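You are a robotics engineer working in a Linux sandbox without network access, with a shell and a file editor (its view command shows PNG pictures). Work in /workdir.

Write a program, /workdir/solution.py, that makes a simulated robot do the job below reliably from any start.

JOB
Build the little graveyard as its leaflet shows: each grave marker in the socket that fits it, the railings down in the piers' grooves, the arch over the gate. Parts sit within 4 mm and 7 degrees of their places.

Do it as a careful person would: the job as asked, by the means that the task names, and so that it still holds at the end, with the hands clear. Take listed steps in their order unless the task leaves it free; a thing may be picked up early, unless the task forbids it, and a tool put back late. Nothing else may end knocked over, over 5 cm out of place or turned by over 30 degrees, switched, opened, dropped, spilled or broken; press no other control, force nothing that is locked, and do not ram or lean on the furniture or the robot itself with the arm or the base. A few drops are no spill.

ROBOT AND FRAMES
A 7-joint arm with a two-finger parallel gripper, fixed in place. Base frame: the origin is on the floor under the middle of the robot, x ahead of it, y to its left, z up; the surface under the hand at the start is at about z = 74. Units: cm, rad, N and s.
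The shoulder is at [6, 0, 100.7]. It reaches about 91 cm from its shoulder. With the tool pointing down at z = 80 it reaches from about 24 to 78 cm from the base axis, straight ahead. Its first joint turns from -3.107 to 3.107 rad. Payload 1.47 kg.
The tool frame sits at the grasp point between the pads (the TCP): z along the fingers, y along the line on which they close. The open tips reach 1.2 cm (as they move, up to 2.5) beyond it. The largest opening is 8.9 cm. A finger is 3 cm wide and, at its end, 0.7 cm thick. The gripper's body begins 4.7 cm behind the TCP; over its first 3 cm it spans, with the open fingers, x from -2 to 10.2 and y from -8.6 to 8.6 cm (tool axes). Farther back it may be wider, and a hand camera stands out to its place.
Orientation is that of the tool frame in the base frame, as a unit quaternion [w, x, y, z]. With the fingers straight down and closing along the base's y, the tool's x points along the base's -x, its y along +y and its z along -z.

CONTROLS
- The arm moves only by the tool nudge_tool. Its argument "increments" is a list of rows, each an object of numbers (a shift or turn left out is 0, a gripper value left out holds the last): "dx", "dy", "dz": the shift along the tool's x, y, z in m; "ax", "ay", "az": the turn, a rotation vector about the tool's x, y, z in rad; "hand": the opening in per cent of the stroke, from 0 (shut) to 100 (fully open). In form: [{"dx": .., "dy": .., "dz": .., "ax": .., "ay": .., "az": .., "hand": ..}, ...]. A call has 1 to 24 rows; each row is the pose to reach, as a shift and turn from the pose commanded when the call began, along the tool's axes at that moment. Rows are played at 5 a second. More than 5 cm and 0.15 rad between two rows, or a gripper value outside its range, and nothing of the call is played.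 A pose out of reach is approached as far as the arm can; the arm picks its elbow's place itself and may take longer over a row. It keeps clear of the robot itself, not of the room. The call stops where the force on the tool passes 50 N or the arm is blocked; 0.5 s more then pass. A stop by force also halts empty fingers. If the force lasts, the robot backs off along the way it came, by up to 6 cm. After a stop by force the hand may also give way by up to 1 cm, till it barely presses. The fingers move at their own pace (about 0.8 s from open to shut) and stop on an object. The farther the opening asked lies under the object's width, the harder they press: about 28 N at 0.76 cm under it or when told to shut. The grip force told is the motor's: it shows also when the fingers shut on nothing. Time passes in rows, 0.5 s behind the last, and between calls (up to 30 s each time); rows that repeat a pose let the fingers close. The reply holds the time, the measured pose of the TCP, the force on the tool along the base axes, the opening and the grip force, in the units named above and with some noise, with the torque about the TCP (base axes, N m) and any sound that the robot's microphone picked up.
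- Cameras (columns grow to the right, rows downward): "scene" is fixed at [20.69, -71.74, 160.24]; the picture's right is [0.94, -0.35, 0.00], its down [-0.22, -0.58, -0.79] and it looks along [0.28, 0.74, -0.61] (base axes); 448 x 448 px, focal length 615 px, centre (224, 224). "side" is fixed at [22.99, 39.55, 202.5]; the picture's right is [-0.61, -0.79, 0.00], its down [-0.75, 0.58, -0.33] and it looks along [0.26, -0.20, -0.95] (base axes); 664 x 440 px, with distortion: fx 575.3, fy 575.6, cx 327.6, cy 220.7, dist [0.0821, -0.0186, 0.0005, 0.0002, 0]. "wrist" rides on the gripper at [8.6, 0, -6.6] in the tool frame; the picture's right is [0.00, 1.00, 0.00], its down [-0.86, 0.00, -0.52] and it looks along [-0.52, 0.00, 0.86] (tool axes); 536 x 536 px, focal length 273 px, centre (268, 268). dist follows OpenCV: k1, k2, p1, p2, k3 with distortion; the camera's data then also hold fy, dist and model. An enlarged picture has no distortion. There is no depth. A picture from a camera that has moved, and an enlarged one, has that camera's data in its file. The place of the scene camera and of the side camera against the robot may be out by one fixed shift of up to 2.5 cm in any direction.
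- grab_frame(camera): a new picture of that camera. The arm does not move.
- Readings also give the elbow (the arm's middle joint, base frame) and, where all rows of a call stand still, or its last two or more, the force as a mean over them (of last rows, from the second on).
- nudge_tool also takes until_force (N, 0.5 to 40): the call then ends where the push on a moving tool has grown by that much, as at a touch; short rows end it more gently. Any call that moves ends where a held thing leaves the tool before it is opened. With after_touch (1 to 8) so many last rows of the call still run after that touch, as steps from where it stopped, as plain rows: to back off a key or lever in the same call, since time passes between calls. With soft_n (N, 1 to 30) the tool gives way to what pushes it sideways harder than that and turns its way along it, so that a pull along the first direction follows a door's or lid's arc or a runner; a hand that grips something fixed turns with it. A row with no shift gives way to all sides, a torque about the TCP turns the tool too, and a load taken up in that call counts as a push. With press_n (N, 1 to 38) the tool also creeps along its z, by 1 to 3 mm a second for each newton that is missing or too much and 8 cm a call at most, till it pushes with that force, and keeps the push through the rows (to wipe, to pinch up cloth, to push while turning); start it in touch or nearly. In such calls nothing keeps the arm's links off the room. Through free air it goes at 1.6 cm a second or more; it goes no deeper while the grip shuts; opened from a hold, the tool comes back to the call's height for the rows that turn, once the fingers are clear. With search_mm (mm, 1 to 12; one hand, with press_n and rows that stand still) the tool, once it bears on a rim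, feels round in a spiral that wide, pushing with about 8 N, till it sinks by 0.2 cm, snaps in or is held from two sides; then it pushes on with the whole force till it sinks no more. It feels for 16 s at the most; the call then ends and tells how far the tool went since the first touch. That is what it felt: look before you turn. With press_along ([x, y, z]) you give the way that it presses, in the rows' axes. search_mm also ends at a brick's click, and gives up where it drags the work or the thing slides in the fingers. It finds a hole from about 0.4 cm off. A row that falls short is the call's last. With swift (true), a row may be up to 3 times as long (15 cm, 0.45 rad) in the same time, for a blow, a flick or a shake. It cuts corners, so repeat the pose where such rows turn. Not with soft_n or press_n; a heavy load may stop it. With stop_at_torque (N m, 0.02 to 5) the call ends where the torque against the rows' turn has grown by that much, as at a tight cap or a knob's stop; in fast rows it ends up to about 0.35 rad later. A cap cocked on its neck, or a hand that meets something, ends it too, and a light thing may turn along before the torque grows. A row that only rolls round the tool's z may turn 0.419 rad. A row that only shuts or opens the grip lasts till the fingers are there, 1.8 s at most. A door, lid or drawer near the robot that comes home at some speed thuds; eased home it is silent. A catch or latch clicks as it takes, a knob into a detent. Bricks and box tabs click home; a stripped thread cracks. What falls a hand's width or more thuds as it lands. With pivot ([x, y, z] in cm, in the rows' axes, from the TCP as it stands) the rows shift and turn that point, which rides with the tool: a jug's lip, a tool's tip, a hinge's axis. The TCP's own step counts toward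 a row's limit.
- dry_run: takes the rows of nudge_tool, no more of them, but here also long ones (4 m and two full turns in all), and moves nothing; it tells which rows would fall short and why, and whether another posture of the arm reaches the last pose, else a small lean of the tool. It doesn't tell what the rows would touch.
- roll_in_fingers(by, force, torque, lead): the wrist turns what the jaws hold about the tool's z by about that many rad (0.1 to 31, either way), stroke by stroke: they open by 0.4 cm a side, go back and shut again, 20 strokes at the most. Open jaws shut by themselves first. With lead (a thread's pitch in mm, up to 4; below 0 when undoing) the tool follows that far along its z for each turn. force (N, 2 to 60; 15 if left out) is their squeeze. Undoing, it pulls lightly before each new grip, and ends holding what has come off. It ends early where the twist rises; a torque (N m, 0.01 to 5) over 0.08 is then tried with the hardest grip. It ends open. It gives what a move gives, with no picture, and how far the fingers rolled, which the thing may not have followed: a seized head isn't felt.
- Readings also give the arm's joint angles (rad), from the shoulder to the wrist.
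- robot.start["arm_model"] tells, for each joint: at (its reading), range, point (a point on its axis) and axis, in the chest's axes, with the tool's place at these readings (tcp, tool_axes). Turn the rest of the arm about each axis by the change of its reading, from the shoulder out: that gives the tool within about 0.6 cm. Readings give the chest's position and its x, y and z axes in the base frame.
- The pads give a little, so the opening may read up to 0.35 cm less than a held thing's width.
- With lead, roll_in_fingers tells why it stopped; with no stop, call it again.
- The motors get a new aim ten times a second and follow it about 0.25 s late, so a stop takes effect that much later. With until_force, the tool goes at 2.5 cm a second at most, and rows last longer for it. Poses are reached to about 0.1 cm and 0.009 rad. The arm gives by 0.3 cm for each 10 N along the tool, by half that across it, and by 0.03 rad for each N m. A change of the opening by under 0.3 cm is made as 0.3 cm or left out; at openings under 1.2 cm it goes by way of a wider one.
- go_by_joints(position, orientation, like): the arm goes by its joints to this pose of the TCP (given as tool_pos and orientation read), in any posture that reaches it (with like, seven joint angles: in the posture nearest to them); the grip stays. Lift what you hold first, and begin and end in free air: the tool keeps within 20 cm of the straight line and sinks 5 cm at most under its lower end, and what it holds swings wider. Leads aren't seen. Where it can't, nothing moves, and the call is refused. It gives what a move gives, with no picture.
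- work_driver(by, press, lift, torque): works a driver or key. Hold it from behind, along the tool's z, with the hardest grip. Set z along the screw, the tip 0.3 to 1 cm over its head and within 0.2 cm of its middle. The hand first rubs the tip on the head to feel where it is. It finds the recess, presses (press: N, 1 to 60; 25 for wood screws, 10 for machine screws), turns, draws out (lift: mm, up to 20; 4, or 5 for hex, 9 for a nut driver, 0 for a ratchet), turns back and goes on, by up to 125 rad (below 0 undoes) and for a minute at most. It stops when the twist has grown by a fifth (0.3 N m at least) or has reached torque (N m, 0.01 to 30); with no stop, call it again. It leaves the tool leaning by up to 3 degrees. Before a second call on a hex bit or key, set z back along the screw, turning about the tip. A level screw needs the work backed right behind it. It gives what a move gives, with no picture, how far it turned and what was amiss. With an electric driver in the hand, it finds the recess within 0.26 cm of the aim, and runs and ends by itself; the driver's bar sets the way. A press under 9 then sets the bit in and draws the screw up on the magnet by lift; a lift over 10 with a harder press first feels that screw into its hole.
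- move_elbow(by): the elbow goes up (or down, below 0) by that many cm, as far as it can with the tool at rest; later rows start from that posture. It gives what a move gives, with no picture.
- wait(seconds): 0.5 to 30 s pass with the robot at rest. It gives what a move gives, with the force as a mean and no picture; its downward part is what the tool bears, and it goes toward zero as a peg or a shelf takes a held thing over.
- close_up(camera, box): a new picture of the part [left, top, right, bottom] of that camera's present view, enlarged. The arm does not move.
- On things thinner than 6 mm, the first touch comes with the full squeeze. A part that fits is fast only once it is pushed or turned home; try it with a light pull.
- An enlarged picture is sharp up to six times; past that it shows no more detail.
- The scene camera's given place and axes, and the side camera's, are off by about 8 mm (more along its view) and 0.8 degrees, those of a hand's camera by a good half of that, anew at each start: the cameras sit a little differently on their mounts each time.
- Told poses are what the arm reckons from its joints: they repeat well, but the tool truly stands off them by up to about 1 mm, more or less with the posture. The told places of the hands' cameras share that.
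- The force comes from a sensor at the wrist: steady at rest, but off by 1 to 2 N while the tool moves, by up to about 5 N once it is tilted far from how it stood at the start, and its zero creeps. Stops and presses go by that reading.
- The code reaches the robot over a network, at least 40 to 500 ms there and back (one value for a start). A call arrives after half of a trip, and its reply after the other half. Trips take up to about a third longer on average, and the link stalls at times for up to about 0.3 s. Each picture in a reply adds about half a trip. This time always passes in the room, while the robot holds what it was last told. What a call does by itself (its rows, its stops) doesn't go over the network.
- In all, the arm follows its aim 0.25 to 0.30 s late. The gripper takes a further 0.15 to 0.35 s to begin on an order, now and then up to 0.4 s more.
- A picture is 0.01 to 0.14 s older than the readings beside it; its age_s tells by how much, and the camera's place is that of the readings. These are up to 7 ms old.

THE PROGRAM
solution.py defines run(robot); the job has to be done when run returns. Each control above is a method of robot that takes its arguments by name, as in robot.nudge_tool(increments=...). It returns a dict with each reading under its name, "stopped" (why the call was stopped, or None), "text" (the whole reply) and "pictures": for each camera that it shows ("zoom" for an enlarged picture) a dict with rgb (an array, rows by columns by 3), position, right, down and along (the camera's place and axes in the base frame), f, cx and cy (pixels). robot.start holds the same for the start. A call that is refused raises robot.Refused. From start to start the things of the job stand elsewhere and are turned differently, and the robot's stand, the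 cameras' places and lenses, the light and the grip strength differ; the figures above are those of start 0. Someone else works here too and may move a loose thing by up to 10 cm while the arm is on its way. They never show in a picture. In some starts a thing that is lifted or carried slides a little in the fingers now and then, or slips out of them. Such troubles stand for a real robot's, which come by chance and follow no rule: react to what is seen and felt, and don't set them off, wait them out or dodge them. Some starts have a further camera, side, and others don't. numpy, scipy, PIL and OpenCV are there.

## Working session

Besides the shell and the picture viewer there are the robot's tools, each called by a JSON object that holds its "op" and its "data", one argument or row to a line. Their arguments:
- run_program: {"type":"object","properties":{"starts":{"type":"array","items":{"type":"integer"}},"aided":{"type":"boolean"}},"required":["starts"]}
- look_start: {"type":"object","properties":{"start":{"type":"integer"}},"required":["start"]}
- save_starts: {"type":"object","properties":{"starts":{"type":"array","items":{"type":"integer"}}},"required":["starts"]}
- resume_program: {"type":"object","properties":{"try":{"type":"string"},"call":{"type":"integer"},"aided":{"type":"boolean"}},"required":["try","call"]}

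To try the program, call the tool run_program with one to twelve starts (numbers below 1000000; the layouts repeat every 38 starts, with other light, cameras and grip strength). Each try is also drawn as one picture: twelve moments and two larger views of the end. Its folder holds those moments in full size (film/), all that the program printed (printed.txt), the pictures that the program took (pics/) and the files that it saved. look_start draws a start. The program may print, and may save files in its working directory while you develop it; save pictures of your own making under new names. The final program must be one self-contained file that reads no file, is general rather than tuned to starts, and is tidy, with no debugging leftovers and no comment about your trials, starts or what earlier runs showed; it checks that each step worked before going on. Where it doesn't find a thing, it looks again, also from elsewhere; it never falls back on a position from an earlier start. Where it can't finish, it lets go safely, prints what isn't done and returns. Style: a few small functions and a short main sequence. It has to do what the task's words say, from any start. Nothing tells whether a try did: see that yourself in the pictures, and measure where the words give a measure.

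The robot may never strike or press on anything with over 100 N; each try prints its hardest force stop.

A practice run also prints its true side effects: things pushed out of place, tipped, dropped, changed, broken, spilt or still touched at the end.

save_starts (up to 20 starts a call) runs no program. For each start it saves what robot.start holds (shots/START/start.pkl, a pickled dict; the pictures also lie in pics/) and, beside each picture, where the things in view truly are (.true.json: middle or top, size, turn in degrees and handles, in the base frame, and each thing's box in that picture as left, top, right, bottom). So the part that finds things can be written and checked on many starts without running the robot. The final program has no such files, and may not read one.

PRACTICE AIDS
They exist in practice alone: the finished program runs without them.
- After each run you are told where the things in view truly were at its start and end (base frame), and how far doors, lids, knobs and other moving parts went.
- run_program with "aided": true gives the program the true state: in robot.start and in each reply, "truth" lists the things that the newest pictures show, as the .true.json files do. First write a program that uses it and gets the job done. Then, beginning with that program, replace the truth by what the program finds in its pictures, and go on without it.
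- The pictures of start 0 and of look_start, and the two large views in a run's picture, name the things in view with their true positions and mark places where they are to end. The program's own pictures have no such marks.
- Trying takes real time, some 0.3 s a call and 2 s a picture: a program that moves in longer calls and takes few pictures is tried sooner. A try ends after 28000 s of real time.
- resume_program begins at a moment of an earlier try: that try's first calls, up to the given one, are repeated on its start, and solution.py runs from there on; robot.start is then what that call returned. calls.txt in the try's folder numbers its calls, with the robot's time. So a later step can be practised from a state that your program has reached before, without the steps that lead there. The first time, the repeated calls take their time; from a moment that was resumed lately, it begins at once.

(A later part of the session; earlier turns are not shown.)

```bash
cd /workdir; ls; cat build.sh; wc -l src/*.py; cat src/a_geometry.py src/b_kit.py src/c_hand.py
```

```text
base.py
build.sh
cal0.npy
cal0.py
core.py
dev_drop.py
dev_drop2.py
dev_drop3.py
dev_log.py
dev_run1.py
dev_run2.py
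dev_truth.py
ed.py
f1.py
f2.py
fix.py
geo.py
grip.py
lg.py
log.txt
meas.py
mont.py
o1.txt
o2.txt
off.txt
pics
runs
shots
show.sh
solution.py
src
src_bak1
src_bak2
src_bak3
st1.py
start0
t0.py
t1.py
t10.py
t11.py
t12.py
t13.py
t14.py
t15.py
t15v.py
t16.py
t17.py
t18.py
t19.py
t2.py
t20.py
t21.py
t22.py
t23.py
t24.py
t25.py
t26.py
t27.py
t28.py
t29.py
t3.py
t30.py
t31.py
t32.py
t33.py
t34.py
t35.py
t36.py
t37.py
t38.py
t39.py
t4.py
t40.py
t41.py
t42.py
t5.py
t6.py
t7.py
t8.py
t9.py
tab.py
tab.txt
tail.sh
v
#!/bin/bash
# usage: build.sh [tail files]   -> solution.py ; core.py is always the clean program
cd /workdir; cat src/[a-z]_*.py > core.py; cat core.py "$@" > solution.py
  196 src/a_geometry.py
  221 src/b_kit.py
   78 src/c_hand.py
  181 src/d_picture.py
   94 src/e_arm.py
  176 src/f_plan.py
  204 src/g_find.py
  160 src/h_work.py
 1310 total
"""Builds the little graveyard in the order of its leaflet.

Every part is known as a set of convex solids. The wrist camera finds the parts by colour and
outline, and measures them by laying their edges onto those in enlarged pictures. Grasps are
chosen for reach and clearance, and each part is aimed by sight and pushed home by feel.
Lengths are in cm, and a pose is a 4 x 4 matrix.
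"""
from contextlib import contextmanager
from dataclasses import dataclass, replace
from functools import cached_property, lru_cache
from itertools import product, zip_longest

import cv2
import numpy as np
from numpy.linalg import inv, norm
from scipy import ndimage
from scipy.optimize import least_squares
from scipy.spatial import ConvexHull
from scipy.spatial.transform import Rotation


class Trouble(Exception):
    """A step did not work out."""


@contextmanager
def attempt(robot):
    """Ends the steps within at the first one that fails, and prints why it did."""
    try:
        yield
    except (Trouble, robot.Refused) as trouble:
        print(trouble)


# ---------------------------------------------------------------- geometry

UP = np.array([0.0, 0.0, 1.0])
RANDOM = np.random.default_rng(0)


def pose(shift=(0, 0, 0), turn=(0, 0, 0)):
    """The pose of a shift and a rotation vector, or the poses of rows of them."""
    matrix = np.tile(np.eye(4), (*np.shape(turn)[:-1], 1, 1))
    matrix[..., :3, :3] = Rotation.from_rotvec(turn).as_matrix()
    matrix[..., :3, 3] = shift
    return matrix


def upright(x, y, z, yaw=0.0):
    return pose((x, y, z), yaw * UP)


def aligned(source, target):
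    """The least turn that takes one direction to another."""
    return pose(turn=Rotation.align_vectors([target], [source])[0].as_rotvec())


def raised(matrix, height):
    return pose(height * UP) @ matrix


def turn_of(matrix):
    return Rotation.from_matrix(matrix[:3, :3]).as_rotvec()


def apply(matrix, points):
    """The points moved by a pose, or by each of several."""
    shift = matrix[:3, 3] if matrix.ndim == 2 else matrix[:, None, :3, 3]
    return np.asarray(points, float) @ np.swapaxes(matrix[..., :3, :3], -1, -2) + shift


def unit(vectors):
    return vectors / np.maximum(norm(vectors, axis=-1, keepdims=True), 1e-9)


def rect(width, depth, x=0.0, y=0.0):
    return np.array([(-1, -1), (1, -1), (1, 1), (-1, 1)]) * (width / 2, depth / 2) + (x, y)


def polygon(radius, corners, x=0.0, y=0.0):
    angles = np.arange(corners) * 2 * np.pi / corners
    return np.c_[x + radius * np.cos(angles), y + radius * np.sin(angles)]


def stack(*levels):
    """The corners of a solid, from pairs of an outline and its height."""
    return np.vstack([np.c_[outline, np.full(len(outline), z)] for outline, z in levels])


def block(width, depth, bottom, top, x=0.0, y=0.0, bevel=0.0):
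    outline = rect(width, depth, x, y)
    cap = rect(width - 2 * bevel, depth - 2 * bevel, x, y)
    return stack((outline, bottom), (outline, top - bevel), (cap, top))


def slab(profile, thickness):
    return np.array([(x, side * thickness / 2, z) for x, z in profile for side in (-1, 1)])


def hull_edges(hull):
    """Yields both ends of each edge of a convex solid and the normals of its two faces."""
    normals = hull.equations[:, :3]
    for face, neighbours in enumerate(hull.neighbors):
        for other in neighbours[neighbours > face]:
            if normals[face] @ normals[other] < 0.9995:
                ends = np.intersect1d(hull.simplices[face], hull.simplices[other])
                yield *hull.points[ends], normals[face], normals[other]


class Shape:
    """Convex solids with points along their edges; marks are outlines drawn at z = 0."""

    def __init__(self, solids, marks=(), step=0.15):
        hulls = [ConvexHull(solid) for solid in solids]
        faces = [np.unique(hull.equations.round(5), axis=0) for hull in hulls]
        self.planes = np.array([np.resize(f, (max(map(len, faces)), 4)) for f in faces])
        self.corners = np.vstack(solids)
        self.centre = (self.corners.min(0) + self.corners.max(0)) / 2
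        self.extent = self.corners.max(0) - self.centre
        self.radius = norm(self.corners - self.centre, axis=1).max()
        edges = [edge for hull in hulls for edge in hull_edges(hull)]
        for mark in marks:
            ends = stack((mark, 0))
            edges += [(a, b, UP, -UP) for a, b in zip(ends, np.roll(ends, 1, 0))]
        samples = []
        for a, b, first, second in edges:
            count = max(1, round(norm(b - a) / step))
            samples += [(a + (b - a) * (i + 0.5) / count, unit(b - a), first, second)
                        for i in range(count)]
        samples = np.array(samples)
        touching = (self.distances(samples[:, 0]) < 0.02).sum(1)
        self.points, self.along, *self.normals = samples[touching <= 1].transpose(1, 0, 2)
        self.skin = np.vstack([self.points, self.corners])

    @cached_property
    def probes(self):
        """Two sets of points: spread through the inside, and just outside."""
        points = self.centre + RANDOM.uniform(-1, 1, (20000, 3)) * (self.extent + 1)
        depth = self.distances(points).min(1)
        return np.array([points[depth < -0.08][:60], points[(depth > 0.5) & (depth < 1)][:60]])

    def distances(self, points):
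        """How far each point lies outside each solid (at least; below zero inside)."""
        return (self.planes[..., :3] @ points.T + self.planes[..., 3:]).max(1).T

    def hides(self, eye, points):
        outside = (self.planes[..., :3] @ eye + self.planes[..., 3] + 0.01)[..., None]
        rate = self.planes[..., :3] @ (points - eye).T
        crossing = -outside / np.where(abs(rate) < 1e-9, 1e-9, rate)
        enter = np.where(rate < -1e-9, crossing, 0).max(1)
        leave = np.where(rate < -1e-9, 1, crossing).min(1)
        return ((enter > 0) & (enter < np.minimum(leave, 1))).any(0)

    def outline(self, eye):
        """Tells which edge points show from eye: the silhouette and the sharp creases."""
        first, second = [(normal * unit(eye - self.points)).sum(1) for normal in self.normals]
        sharp = (self.normals[0] * self.normals[1]).sum(1) < 0.8
        shown = ((first > 0) != (second > 0)) | (sharp & (np.minimum(first, second) > 0.1))
        shown[shown] = ~self.hides(eye, self.points[shown])
        return shown


@dataclass(eq=False)
class Thing:
    shape: Shape
    pose: np.ndarray

    @property
    def centre(self):
        return apply(self.pose, self.shape.centre)

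    @property
    def corners(self):
        return apply(self.pose, self.shape.corners)

    @property
    def bottom(self):
        return self.corners[:, 2].min()

    def hides(self, eye, points):
        rays = unit(points - eye)
        near = norm(np.cross(rays, self.centre - eye), axis=1) < self.shape.radius
        local = inv(self.pose)
        near[near] = self.shape.hides(apply(local, eye), apply(local, points[near]))
        return near

    def gap(self, other):
        """The clearance between two things, counted up to 1 cm."""
        least = 1.0
        for a, b in ((self, other), (other, self)):
            points = apply(inv(b.pose) @ a.pose, a.shape.skin)
            near = points[(abs(points - b.shape.centre) < b.shape.extent + 1).all(1)]
            least = b.shape.distances(near).min(initial=least)
        return least


# ---------------------------------------------------------------- the kit
# A part's origin lies where it rests once it is built in, with x along its broad side.
# The ground's origin is the middle of its top, with x along the fence and y toward the graves.

PEG, HOLDER = 1.6, 1.2
BOARD_TOP, TABLE_TOP = -2.2, -3.1
FENCE_Y, GRAVE_Y = -5.2, 4.2
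MAT_Y, MAT_XS = -18, (0, -10, 10, -20, 20)
SIDES = (-1, 1)


def peg(outline, length=PEG):
    tip = outline - 0.14 * unit(outline - outline.mean(0))
    return stack((tip, -length), (outline, 0.1 - length), (outline, 0))


def cross_shape():
    return Shape([peg(rect(1.5, 1.1)), block(2.2, 1.6, 0, 0.8, bevel=0.2),
                  block(1.2, 1.0, 0.7, 6.6), block(4.0, 0.9, 4.08, 5.1)])


def obelisk_shape():
    plinth = [(1.5, 0), (1.5, 1.15), (1.3, 1.3)]
    shaft = [(1.12, 1.2), (0.8, 7.0), (0.05, 8.2)]
    return Shape([peg(polygon(0.9, 6))]
                 + [stack(*[(polygon(r, 6), z) for r, z in part]) for part in (plinth, shaft)])


def headstone_shape():
    return Shape([peg(rect(2.6, 0.9)), block(3.6, 1.2, 0, 3.4), slab(polygon(1.8, 24, 0, 3.4)[:13], 1.15)])


def pier_shape(height, top):
    cheeks = [block(2.0, 0.71, 0, height, 0, side * 0.645, bevel=0.12) for side in SIDES]
    return Shape([peg(rect(1.2, 1.2)), block(0.95, 0.8, 0, height - 0.03), top, *cheeks])


def ball(radius, z):
    angles = np.linspace(-1.3, 1.3, 6)
    return stack(*[(polygon(radius * np.cos(a), 10), z + radius * np.sin(a)) for a in angles])


def fence_solids(width, height, bars):
    solids = [block(width - 0.6, 0.46, z, z + 0.33) for z in (0.26, height - 1.54)]
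    for x in (0.3 - width / 2, width / 2 - 0.3):
        post, end = rect(0.6, 0.5, x), rect(0.4, 0.3, x)
        solids += [stack((end, 0), (post, 0.1), (post, height - 0.1), (end, height))]
    for x in np.linspace(0.3 - width / 2, width / 2 - 0.3, bars + 2)[1:-1]:
        head, tip = rect(0.5, 0.46, x), rect(0.12, 0.1, x)
        solids += [block(0.25, 0.44, 0.4, height - 0.55, x),
                   stack((head, height - 0.6), (head, height + 0.11), (tip, height + 0.31))]
    return solids


def gate_shape():
    pegs = [peg(polygon(0.26, 12, side * 2.05), 1.2) for side in SIDES]
    return Shape(fence_solids(4.7, 6.2, 3) + pegs)


def arch_shape():
    rings = [polygon(radius, 18)[:10] * (1, 0.85) + (0, 1.3) for radius in (2.8, 4.4)]
    stones = [slab(np.vstack([ring[i:i + 2] for ring in rings]), 1.4) for i in range(9)]
    feet = [block(2.0, 2.0, 0, 1.3, side * 3.6, bevel=0.12) for side in SIDES]
    wing = np.array([(0, 4.9), (0.7, 5.05), (1.35, 5.33), (1.55, 5.78), (1.3, 6.27), (0.8, 6.38), (0, 5.6)])
    bat = [slab(wing * (side, 1), 0.37) for side in SIDES] + [block(0.5, 0.36, 5.2, 6.05)]
    return Shape(stones + feet + bat)


def ring_grip(angle):
    """The grip from within and without on that stone of the arch."""
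    way = unit(np.array([0.85 * np.cos(angle), 0, np.sin(angle)]))
    return way, 1.9, np.array([4.33 * np.cos(angle), 0, 1.3 + 3.68 * np.sin(angle)]) - 0.95 * way


def ground_shape():
    sockets = [rect(1.25, 1.25, side * x, FENCE_Y) for x in (3.6, 11.2) for side in SIDES]
    sockets += [polygon(0.28, 8, side * 2.05, FENCE_Y) for side in SIDES]
    sockets += [rect(2.65, 0.95, -7.8, GRAVE_Y), polygon(0.93, 6, 0, GRAVE_Y),
                rect(1.55, 1.15, 7.8, GRAVE_Y)]
    mounds = [rect(2.6, 4.2, side * 7.8, 0.4) for side in SIDES]
    return Shape([block(26, 16, BOARD_TOP, 0)], sockets + mounds, step=0.3)


@dataclass(eq=False)
class Kind:
    name: str
    shape: Shape
    colour: list    # the ranges of its tints in light and in shade, counted from those of the grass
    symmetry: int   # so many turns about z look the same
    places: list    # where it is built in: x, y, z on the ground
    holders: list   # where the board has a holder for it: x, y, yaw
    entries: list   # the heights above its place at which it meets a guide
    grips: list     # the fingers' closing direction, the width there, and the point x, y, z
    rough: int = 0  # so many of the last grips are only good for setting the part down

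    @property
    def foot(self):
        return -self.shape.corners[:, 2].min()

    @cached_property
    def turns(self):
        return pose(turn=np.outer(np.arange(self.symmetry) * 2 * np.pi / self.symmetry, UP))


BROWN = [[(0.53, 0.7), (0.24, 0.6), (-0.5, 0.35)], [(0.25, 0.7), (0.24, 0.8), (-1.4, -0.3)]]
BLACK = [[(0.55, 0.7), (-0.32, -0.17), (-0.6, 0.05)], [(0.3, 0.75), (-0.32, 0.4), (-2.5, -0.5)]]
BLUE = [[(0.4, 0.85), (-1.0, -0.35), (-1.5, 0.6)]]
GREY = [[(0.38, 0.7), (-0.28, 0.13), (-1.5, 1.0)]]
GOLD = [[(-0.9, 0.25), (0.6, 2.2), (-1.0, 1.2)]]
LENGTHWISE, ACROSS, ENDWISE = np.eye(3)
SLOTS = [(-21.5, 13.5, 0), (-9.5, 13.5, 0)]

CROSS = Kind("cross", cross_shape(), BROWN, 2, [(7.8, GRAVE_Y, 0)], [(22.5, -4.5, 0)], [PEG],
             [(ACROSS, 1.0, (0, 0, 4.7)), (LENGTHWISE, 4.0, (0, 0, 4.6)), (LENGTHWISE, 1.2, (0, 0, 2.6)),
              (ENDWISE, 8.2, (0, 0, 2.5))])
OBELISK = Kind("obelisk", obelisk_shape(), BLUE, 6, [(0, GRAVE_Y, 0)], [(-19.5, 4.5, np.pi / 6)], [PEG],
               [((*way, 0), width, (0, 0, z)) for first, width, z in ((1, 1.7, 5.0), (1, 2.6, 0.6), (0, 1.95, 5.0))
                for way in polygon(1, 12)[first:6:2]])
HEADSTONE = Kind("headstone", headstone_shape(), GREY, 2, [(-7.8, GRAVE_Y, 0)], [(27.5, 4.0, np.pi / 2)], [PEG],
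                 [(ACROSS, 1.2, (0, 0, 3.4)), (LENGTHWISE, 3.6, (0, 0, 2.8)), (ENDWISE, 6.8, (0, 0, 1.8))])
TALL_PIER = Kind("tall pier", pier_shape(8.5, block(0.8, 0.8, 8.4, 9.3, bevel=0.15)), GREY, 2,
                 [(side * 3.6, FENCE_Y, 0) for side in SIDES], [(-28.5, 5, np.pi / 2), (18.5, 4.5, 0)], [PEG],
                 [(way, 2.0, (0, 0, z)) for z in (6.8, 4.2, 1.6) for way in (ACROSS, LENGTHWISE)])
SHORT_PIER = Kind("short pier", pier_shape(5.8, ball(0.48, 6.2)), GREY, 2,
                  [(side * 11.2, FENCE_Y, 0) for side in SIDES], [(-28, -4, np.pi / 2), (-20.5, -4.5, 0)], [PEG],
                  [(way, 2.0, (0, 0, z)) for z in (4.3, 1.8) for way in (ACROSS, LENGTHWISE)])
RAILING = Kind("railing", Shape(fence_solids(6.5, 5.0, 5)), BLACK, 2,
               [(side * 7.4, FENCE_Y, 0) for side in SIDES], SLOTS, [8.5, 5.8],
               [(ACROSS, 0.5, (x, 0, 3.9)) for x in (0, -0.6, 0.6, -2.2, 2.2)]
               + [(LENGTHWISE, 6.5, (0, 0, z)) for z in (3.8, 2.6, 1.2)]
               + [(ENDWISE, 5.05, (x, 0, 2.79)) for x in (0, -1.2, 1.2)], rough=3)
GATE = Kind("gate", gate_shape(), GOLD, 2, [(0, FENCE_Y, 0)], [*SLOTS, (1.5, 13.5, 0)], [8.5, 1.2],
            [(ACROSS, 0.5, (0, 0, 4.9))] + [(LENGTHWISE, 4.7, (0, 0, z)) for z in (4.8, 3.0, 1.2)]
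            + [(ENDWISE, 6.25, (0, 0, 3.39))], rough=1)
ARCH = Kind("arch", arch_shape(), GREY, 2, [(0, FENCE_Y, 8.5)], [], [0.8],
            [(ACROSS, 1.4, (x, 0, z)) for x, z in ((0, 4.4), (-1.4, 4.2), (1.4, 4.2), (-3.1, 2.8), (3.1, 2.8))]
            + [(LENGTHWISE, 2.0, (side * 3.6, 0, 0.7)) for side in SIDES]
            + [ring_grip(angle) for angle in np.radians([30, 150, 50, 130, 90])], rough=5)
MARKERS = (CROSS, OBELISK, HEADSTONE)
STEPS = [MARKERS, (TALL_PIER,), (SHORT_PIER,), (RAILING,), (GATE,), (ARCH,)]
KINDS = [kind for step in STEPS for kind in step]


def board_shape():
    holders = {}
    for kind in KINDS:
        foot = kind.shape.corners[kind.shape.corners[:, 2] < 0.5 - kind.foot]
        for x, y, yaw in kind.holders:
            width, depth, _ = np.ptp(apply(upright(0, 0, 0, yaw), foot), axis=0) + 1.1
            holders.setdefault((x, y), block(width, depth, BOARD_TOP, BOARD_TOP + HOLDER, x, y))
    stops = [block(width, depth, BOARD_TOP, BOARD_TOP + 0.8, i * (13.6 - width / 2), j * (8.6 - depth / 2))
             for width, depth in ((2.5, 0.5), (0.5, 2.5)) for i, j in product(SIDES, SIDES)]
    return Shape([block(66, 30, TABLE_TOP, BOARD_TOP, 0, 6), *holders.values(), *stops], step=0.3)


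GROUND = ground_shape()
BOARD = board_shape()
TABLE = Shape([block(200, 90, TABLE_TOP - 3, TABLE_TOP)], step=50)
LEAFLET = Shape([stack((rect(42, 19.5, 0, 33), TABLE_TOP), (rect(42, 5, 0, 40.3), 23.7))], step=0.5)


@dataclass(eq=False)
class Part(Thing):
    kind: Kind

    def sits_at(self, place, within=0.25):
        """Tells whether the part has that pose, or one that looks the same."""
        off = inv(place @ self.kind.turns) @ self.pose
        turn = norm(off[:, :3, :3] - np.eye(3), axis=(1, 2)).min() / np.sqrt(2)
        return norm(off[0, :3, 3]) < within and turn < within / 3


@dataclass
class Scene:
    ground: Thing
    grass: np.ndarray   # its tints
    parts: list
    misses: list        # the tool's poses at grasps that failed

    def fixed(self):
        return [Thing(shape, self.ground.pose) for shape in (GROUND, BOARD, TABLE, LEAFLET)]

    def things(self, without=None):
        return self.fixed() + [part for part in self.parts if part is not without]

    def at(self, x, y, z, yaw=0.0):
        return self.ground.pose @ upright(x, y, z, yaw)

    def places(self, kind):
        return [self.at(*place) for place in kind.places]

    def holders(self, kind):
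        return [self.at(x, y, BOARD_TOP + kind.foot, yaw) for x, y, yaw in kind.holders]

    def on_mat(self, kind, postures):
        """The poses in which a part rests on the mat in front of the board."""
        return [self.at(x, MAT_Y, TABLE_TOP - Thing(kind.shape, posture).bottom) @ posture
                for x in MAT_XS for posture in postures]

    def free(self, places):
        return [place for place in places if not any(part.sits_at(place) for part in self.parts)]

    def lacks(self, kind):
        return len(kind.places) > sum(part.kind is kind for part in self.parts)

    def built(self, part):
        return any(map(part.sits_at, self.places(part.kind)))

    def loose(self):
        return [part for part in self.parts if not self.built(part)]

    def fenced(self, part):
        """Tells whether the part is within the graveyard."""
        x, y, _ = apply(inv(self.ground.pose), part.centre)
        return abs(x) < 13 and FENCE_Y - 1 < y < 8

    def holds(self, part):
        """Tells whether the part stands in a holder or a socket."""
        return any(part.sits_at(place, 0.8) for place in self.places(part.kind) + self.holders(part.kind))


# ---------------------------------------------------------------- the hand and its reach

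STROKE = 8.9
SHOULDER = np.array([6.0, 0.0, 100.7])
DOWN = pose(turn=(0, np.pi, 0))
CAMERA, GAZE = np.array([8.6, 0, -6.6]), np.array([-0.52, 0, 0.86])


def tip_reach(opening):
    """How far the fingertips reach beyond the TCP."""
    return np.sqrt(5.5 ** 2 - (opening / 2 - 0.9) ** 2) - 3.0


@lru_cache(None)
def hand_shape(opening):
    solids = [stack((rect(4.4, 9.8), -4.7), (rect(7.6, 9.8), -14)), block(8, 8, -26, -14),
              block(2.4, 3.4, -12.8, -8.2, -4.7), block(9.2, 3.4, -10.5, -6.7, 6.6)]
    tip = tip_reach(opening)
    for side in SIDES:
        def layer(thickness, back):
            return rect(3.0, thickness, 0, side * (opening + thickness) / 2), tip - back
        solids += [stack(layer(0.7, 0), layer(0.7, 4)), stack(layer(1.2, 1.6), layer(1.2, 4)),
                   stack(layer(1.8, 3.9), layer(4.2, 6.4), layer(4.2, 8))]
    return Shape(solids, step=0.4)


def hand_at(tool, opening):
    return Thing(hand_shape(round(opening, 1)), tool)


def bearing(point):
    return np.arctan2(point[..., 1] - SHOULDER[1], point[..., 0] - SHOULDER[0])


def tool_pose(point, lean=(0, 0, 0), roll=0.0):
    """A tool pose by its lean from straight down and its roll, which is about the last joint's angle."""
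    return pose(point, lean) @ pose(turn=(bearing(np.array(point)) - roll - np.pi) * UP) @ DOWN


def lean_and_roll(tool):
    x, z = tool[..., :3, 0], tool[..., :3, 2]
    lean = unit(np.cross(-UP, z)) * np.arccos(np.clip(-z[..., 2:], -1, 1))
    level = x + z * x[..., 2:] / np.maximum(1 - z[..., 2:], 1e-9)
    return lean, (bearing(tool[..., :3, 3]) - np.arctan2(level[..., 1], level[..., 0]) + np.pi) % (2 * np.pi) - np.pi


def wrist_at(tool):
    """The place of the wrist, counted from the shoulder."""
    return tool[..., :3, 3] - 24.7 * tool[..., :3, 2] - SHOULDER


def spare_reach(tool):
    """By how much the arm could still stretch at this pose."""
    z, wrist = tool[..., :3, 2], wrist_at(tool)
    return 64.9 - np.hypot((wrist * z).sum(-1), norm(np.cross(wrist, z), axis=-1) - 7.6)


def within_reach(tool):
    """The pose drawn toward the shoulder as far as the reach asks."""
    while spare_reach(tool) < 0.8:
        tool = pose(0.3 * unit((SHOULDER - tool[:3, 3]) * (1, 1, 0))) @ tool
    return tool


def viewpoint(target, distance, roll, lean=(0, 0, 0)):
    """A tool pose from which the wrist camera looks at target."""
    return within_reach(tool_pose(target, lean, roll) @ pose(-CAMERA - distance * GAZE))


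def path(start, goal, step):
    """Poses on the straight way to goal, turning the way round that the wrist allows."""
    ends = [np.r_[tool[:3, 3], np.hstack(lean_and_roll(tool))] for tool in (start, goal)]
    way = ends[1] - ends[0]
    turn = norm(way[3:6]) + abs(way[6]) + norm(way[:2]) / 25
    count = int(max(norm(way[:3]) / step, turn / 0.13)) + 1
    return [tool_pose(at[:3], at[3:6], at[6]) for at in np.linspace(*ends, count + 1)[1:]]
```

```bash
cd /workdir; cat src/e_arm.py src/f_plan.py
```

```text
# ---------------------------------------------------------------- the arm

HOME, POSTURE = tool_pose((52, 0, 106)), [0, 0, 0, 2.0, 0, 1.3, 0]


class Arm:
    """The robot, with its measured pose, the pose it was last sent to, and its camera's mount."""

    def __init__(self, robot):
        self.robot = robot
        self.read(robot.start)
        self.aimed, self.shut = self.pose, False
        self.mount = inv(self.pose) @ camera_pose(robot.start["pictures"]["wrist"])

    def read(self, reply):
        w, x, y, z = reply["orientation"]
        self.pose = pose(reply["tool_pos"], Rotation.from_quat([x, y, z, w]).as_rotvec())
        self.opening, self.force = max(0.0, reply["width"]), np.array(reply["wrist_force"])
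        self.joints = reply["joint angles"]
        return reply

    def rows(self, poses, **more):
        moves = [inv(self.aimed) @ goal for goal in poses]
        return [dict(zip(("dx", "dy", "dz", "ax", "ay", "az"), map(float, (*m[:3, 3] / 100, *turn_of(m)))), **more)
                for m in moves]

    def nudge(self, goals, step, opening=None, rest=0, **options):
        """Goes through the goals; returns why the arm stopped, if it did."""
        poses = [p for a, b in zip((self.aimed, *goals), goals) for p in path(a, b, step)]
        poses += poses[-1:] * rest
        more = {} if opening is None else {"hand": float(min(100, 100 * opening / STROKE))}
        for first in range(0, len(poses), 24):
            batch = poses[first:first + 24]
            stopped = self.read(self.robot.nudge_tool(increments=self.rows(batch, **more), **options))["stopped"]
            self.aimed = self.pose if stopped else batch[-1]
            if stopped:
                return stopped

    def move(self, *goals, opening=None):
        """Goes through the goals in free air."""
        for way in (goals, goals[-1:]):
            stopped = self.nudge(way, 3.5, opening, rest=2)
            if stopped:
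                raise Trouble(f"a move was stopped: {stopped}")
            miss = inv(self.aimed) @ self.pose
            if norm(miss[:3, 3]) < 0.2 and norm(turn_of(miss)) < 0.02:
                self.aimed = self.aimed @ pose(0.25 * miss[:3, 3], 0.25 * turn_of(miss))
                return
            self.aimed = self.pose
        if norm((self.pose - goals[-1])[:3, 3]) > 0.6:
            raise Trouble("a move fell short")

    def lifted(self, goal):
        """The present pose, raised to the height of goal."""
        return within_reach(raised(self.aimed, max(0, (goal - self.aimed)[2, 3])))

    def travel(self, goal, opening=None):
        """A long move, first up to the goal's height; the elbow comes back up if it has swung aside."""
        if not self.shut and (abs(self.joints[2]) > 1 or abs(self.joints[4]) > 1.5):
            self.unwind()
        self.move(self.lifted(goal), goal, opening=opening)
        if 0.35 < abs(self.joints[2]) < 1:
            self.read(self.robot.move_elbow(by=20))
            self.aimed = self.pose
            self.move(goal)

    def feel(self, *goals, force=6.0, step=0.5):
        """Goes through the goals till something pushes back; tells whether it did."""
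        return bool(self.nudge(goals, step, until_force=force))

    def grip(self, opening):
        self.nudge([self.aimed], 1, opening, rest=5)
        self.shut = opening == 0

    def unwind(self):
        """Brings the empty hand high over the table, with the elbow up and the wrist straight."""
        self.nudge([self.lifted(HOME)], 3.5)
        x, y, z, w = Rotation.from_matrix(HOME[:3, :3]).as_quat().tolist()
        with attempt(self.robot):
            self.read(self.robot.go_by_joints(position=HOME[:3, 3].tolist(), orientation=[w, x, y, z], like=POSTURE))
        self.aimed = self.pose

    def look(self, points=None, margin=1.0):
        """A picture of the wrist camera, enlarged to show the points with a margin."""
        box = [48, 0, 488, 440]
        if points is not None:
            local = apply(inv(self.pose @ self.mount), points)
            pixels = np.clip(local[:, :2] / np.maximum(local[:, 2:], 1) * 273 + 268, 0, 536)
            size = int(np.clip(np.ptp(pixels, axis=0).max() + 2 * margin * 273 / local[:, 2].mean(), 90, 500))
            left, top = np.clip((pixels.min(0) + pixels.max(0) - size) / 2, 0, 536 - size).astype(int).tolist()
            box = [left, top, left + size, top + size]
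        return Picture(self.robot.close_up(camera="wrist", box=box)["pictures"]["zoom"], self)


# ---------------------------------------------------------------- planning

TILTS = pose(turn=np.outer(np.radians(np.arange(-180, 180, 10)), ACROSS))
LEANS = np.radians([0, -10, 10, -20, 20])
PAD_SPOTS = [(0, 1.0), (0, 0.5), (0, 0.2)]
PAD_SPOTS += [(side * aside, depth) for aside, depth in ((0.9, 0.55), (1.15, 0.35), (1.32, 0.17)) for side in SIDES]
PLAY, LEAST_GAP, GOOD_GAP = 1.4, 0.2, 0.65
STANDING = [upright(0, 0, 0, yaw) for yaw in (0, np.pi / 2)]
ON_EDGE, FLAT = [[pose(turn=side * np.pi / 2 * ACROSS) @ posture for side in SIDES] for posture in STANDING]


@dataclass
class Plan:
    hold: np.ndarray    # the tool's pose in the frame of the held part
    width: float
    opening: float      # before the fingers close
    depth: float        # so far the fingertips reach past the grip's point
    lean: float         # by so much the closing fingers tip the part
    rough: bool
    cost: float
    goal: np.ndarray = None
    entries: list = None

    def fits(self, opening):
        """Tells whether fingers that stop at this opening hold the part."""
        return 0.85 * self.width - 0.2 < opening < self.width + 0.2

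    @cached_property
    def approach(self):
        """The tool's pose in the frame of the part before the fingers close."""
        pads = pose((tip_reach(self.width) - self.depth) * UP)
        return self.hold @ pads @ pose(turn=(self.lean, 0, 0)) @ inv(pads)


@lru_cache(None)
def grasps(kind):
    """All ways to hold a part, as plans that still lack a goal."""
    found = []
    for (rank, (direction, width, point)), (aside, depth) in product(enumerate(kind.grips), PAD_SPOTS):
        frames = pose(point) @ aligned(ACROSS, direction) @ np.vstack([TILTS, TILTS @ pose(turn=np.pi * UP)])
        holds = frames @ pose((aside, 0, depth - tip_reach(width)))
        leans = LEANS if width < 2.1 and depth > 0.5 else LEANS[:1]
        plays = (PLAY, PLAY / 2) if 3 < width < 7 else (PLAY,)
        rough = rank >= len(kind.grips) - kind.rough
        for hold, lean, play in product(holds, leans, plays):
            cost = 0.15 * rank + 0.7 * (1 / depth - 1) + 4 * abs(lean) + PLAY - play
            found.append(Plan(hold, width, min(STROKE, width + play + 5 * abs(lean)), depth, lean, rough, cost))
    return found


def way_out(scene, tool, held=None):
    """Poses from tool up to the carrying height; an empty hand first backs off along its fingers."""
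    tops = [scene.ground.pose[2, 3] + 9.3] + [part.corners[:, 2].max() for part in scene.parts if scene.built(part)]
    rise = max(3.0, max(tops) + 1.7 - min(hand_at(tool, 2).bottom, held.bottom if held else np.inf))
    back = np.zeros(3) if held else tool[:3, 2] * (-1, -1, 0) / max(-tool[2, 2], 0.5)
    return [within_reach(pose(height * UP + min(height, 4) * back) @ tool)
            for height in np.linspace(0, rise, int(rise / 1.5) + 2)]


def gaps(scene, part, place, tool, plan):
    """Yields the clearances on the ways to and from tool, with the part resting at place and with it held.

    The fingertips may come down to the fixed tops, and the part may start in touch with others.
    """
    fixed = [Thing(thing.shape, raised(thing.pose, -0.3)) for thing in scene.fixed()]
    others, resting = [other for other in scene.parts if other is not part], Thing(part.shape, place)
    yield from map(hand_at(tool, plan.opening).gap, [*fixed, resting, *others])
    yield from map(hand_at(tool, plan.width).gap, [*fixed, *others])
    yield GOOD_GAP * (hand_at(plan.hold, plan.width + 0.4).gap(Thing(part.shape, np.eye(4))) > 0)
    for empty in way_out(scene, tool)[1:]:
        yield from map(hand_at(empty, plan.opening).gap, [*fixed, resting, *others])
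    loose = [other for other in scene.loose() if other is not part]
    for loaded in way_out(scene, tool, resting):
        yield from map(hand_at(loaded, plan.width).gap, [*fixed, *others])
        held = Thing(part.shape, loaded @ inv(plan.hold))
        yield from (held.gap(other) + 0.4 * (place is part.pose) for other in loose)


def room(scene, part, place, tool, plan, wanted):
    """The least of those clearances; it stops at one that is less than wanted."""
    least = GOOD_GAP
    for gap in gaps(scene, part, place, tool, plan):
        least = min(least, gap)
        if least < wanted:
            break
    return least


def strain(tools):
    """For each pose, a cost for leaning and for nearing the limits of the arm."""
    lean, roll = lean_and_roll(tools)
    lean, spare = norm(lean, axis=-1), spare_reach(tools)
    roll = abs(roll) + 0.6 * np.maximum(0, lean - 0.4)
    cramped = 22 - norm(wrist_at(tools)[..., :2], axis=-1)
    cost = lean + np.maximum(0, [lean - 0.5, roll - 2, 0.2 * (2.5 - spare), 0.15 * cramped]).sum(0)
    return np.where((spare > 0.8) & (roll < 2.75) & (lean < 1.12), cost, np.inf)


def best_plan(scene, part, places, entries):
    """The best way to bring the part to a free one of the places, or None."""
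    firm = scene.holds(part)
    plans = [plan for plan in grasps(part.kind)
             if (part.pose @ plan.approach)[2, 2] < -0.4 and not (firm and plan.lean) and not (entries and plan.rough)]
    goals = [place @ turn for place in scene.free(places) for turn in part.kind.turns]
    picks = part.pose @ [plan.approach for plan in plans]
    puts = np.reshape(goals, (-1, 1, 4, 4)) @ [plan.hold for plan in plans]
    low_camera = 2 * np.maximum(0, -puts[..., 2, 0] - 0.4)
    tried = sum((norm((picks - miss)[:, :3, 3], axis=1) < 1.5) & (abs(picks[:, :3, 1] @ miss[:3, 1]) > 0.9)
                for miss in scene.misses)
    costs = [plan.cost for plan in plans] + strain(picks) + strain(puts) + low_camera + tried
    best, lowest, rooms = None, 100.0, {}
    for g, p in zip(*np.unravel_index(np.argsort(costs, axis=None, kind="stable"), costs.shape)):
        wanted = max(LEAST_GAP, GOOD_GAP - (lowest - 0.1 - costs[g, p]) / 4)
        if wanted > GOOD_GAP:
            break
        if p not in rooms:
            rooms[p] = room(scene, part, part.pose, picks[p], plans[p], wanted)
        if rooms[p] >= wanted:
            release = replace(plans[p], opening=min(STROKE, plans[p].width + PLAY))
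            least = min(rooms[p], room(scene, part, goals[g], puts[g, p], release, wanted))
            if least >= wanted:
                best = replace(plans[p], goal=goals[g], entries=entries)
                lowest = costs[g, p] + 4 * (GOOD_GAP - least)
    return best


def due(scene):
    """The kinds of the first step of the leaflet that is not done."""
    steps = ([kind for kind in step if scene.free(scene.places(kind))] for step in STEPS)
    return next(filter(None, steps), [])


def stations(scene, kind):
    """Where a part is put on its way: upright or, failing that, lying handily; each with its entries."""
    if kind in (RAILING, GATE):
        return (scene.holders(kind), [HOLDER]), (scene.on_mat(kind, FLAT), [])
    return (scene.on_mat(kind, STANDING), []), (scene.on_mat(kind, FLAT + ON_EDGE), [])


def way_in(scene, part):
    """The plan that builds the part in, if it is due and there is one."""
    return part.kind in due(scene) and best_plan(scene, part, scene.places(part.kind), part.kind.entries)


def way_aside(scene, part):
    """The plan that puts the part where it is handier, if there is one."""
    for places, entries in stations(scene, part.kind):
        if any(part.sits_at(place, 1.0) for place in places):
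            nearer = [place for place in places if norm(place[:2, 3]) < norm(part.pose[:2, 3]) - 3]
            return best_plan(scene, part, nearer, entries)
        if plan := best_plan(scene, part, places, entries):
            return plan


def errands(scene):
    """Yields parts with their plans, the most pressing first.

    A part that has fallen into the graveyard comes first; a marker that bars the way to it is lifted out.
    """
    loose = sorted(scene.loose(), key=lambda part: part.kind not in due(scene))
    markers = [part for part in scene.parts if part.kind in MARKERS and part not in loose]
    bare = replace(scene, parts=[part for part in scene.parts if part not in markers])
    for part in filter(scene.fenced, loose):
        yield part, way_in(scene, part) or way_aside(scene, part)
        if markers and way_aside(bare, part):
            for marker in sorted(markers, key=lambda marker: norm(marker.centre - part.centre)):
                yield marker, way_aside(scene, marker)
    for way, part in product((way_in, way_aside), loose):
        yield part, way(scene, part)


def next_move(scene):
    for part, plan in errands(scene):
        if plan:
            return part, plan
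    raise Trouble("no part that is due can be taken")
```

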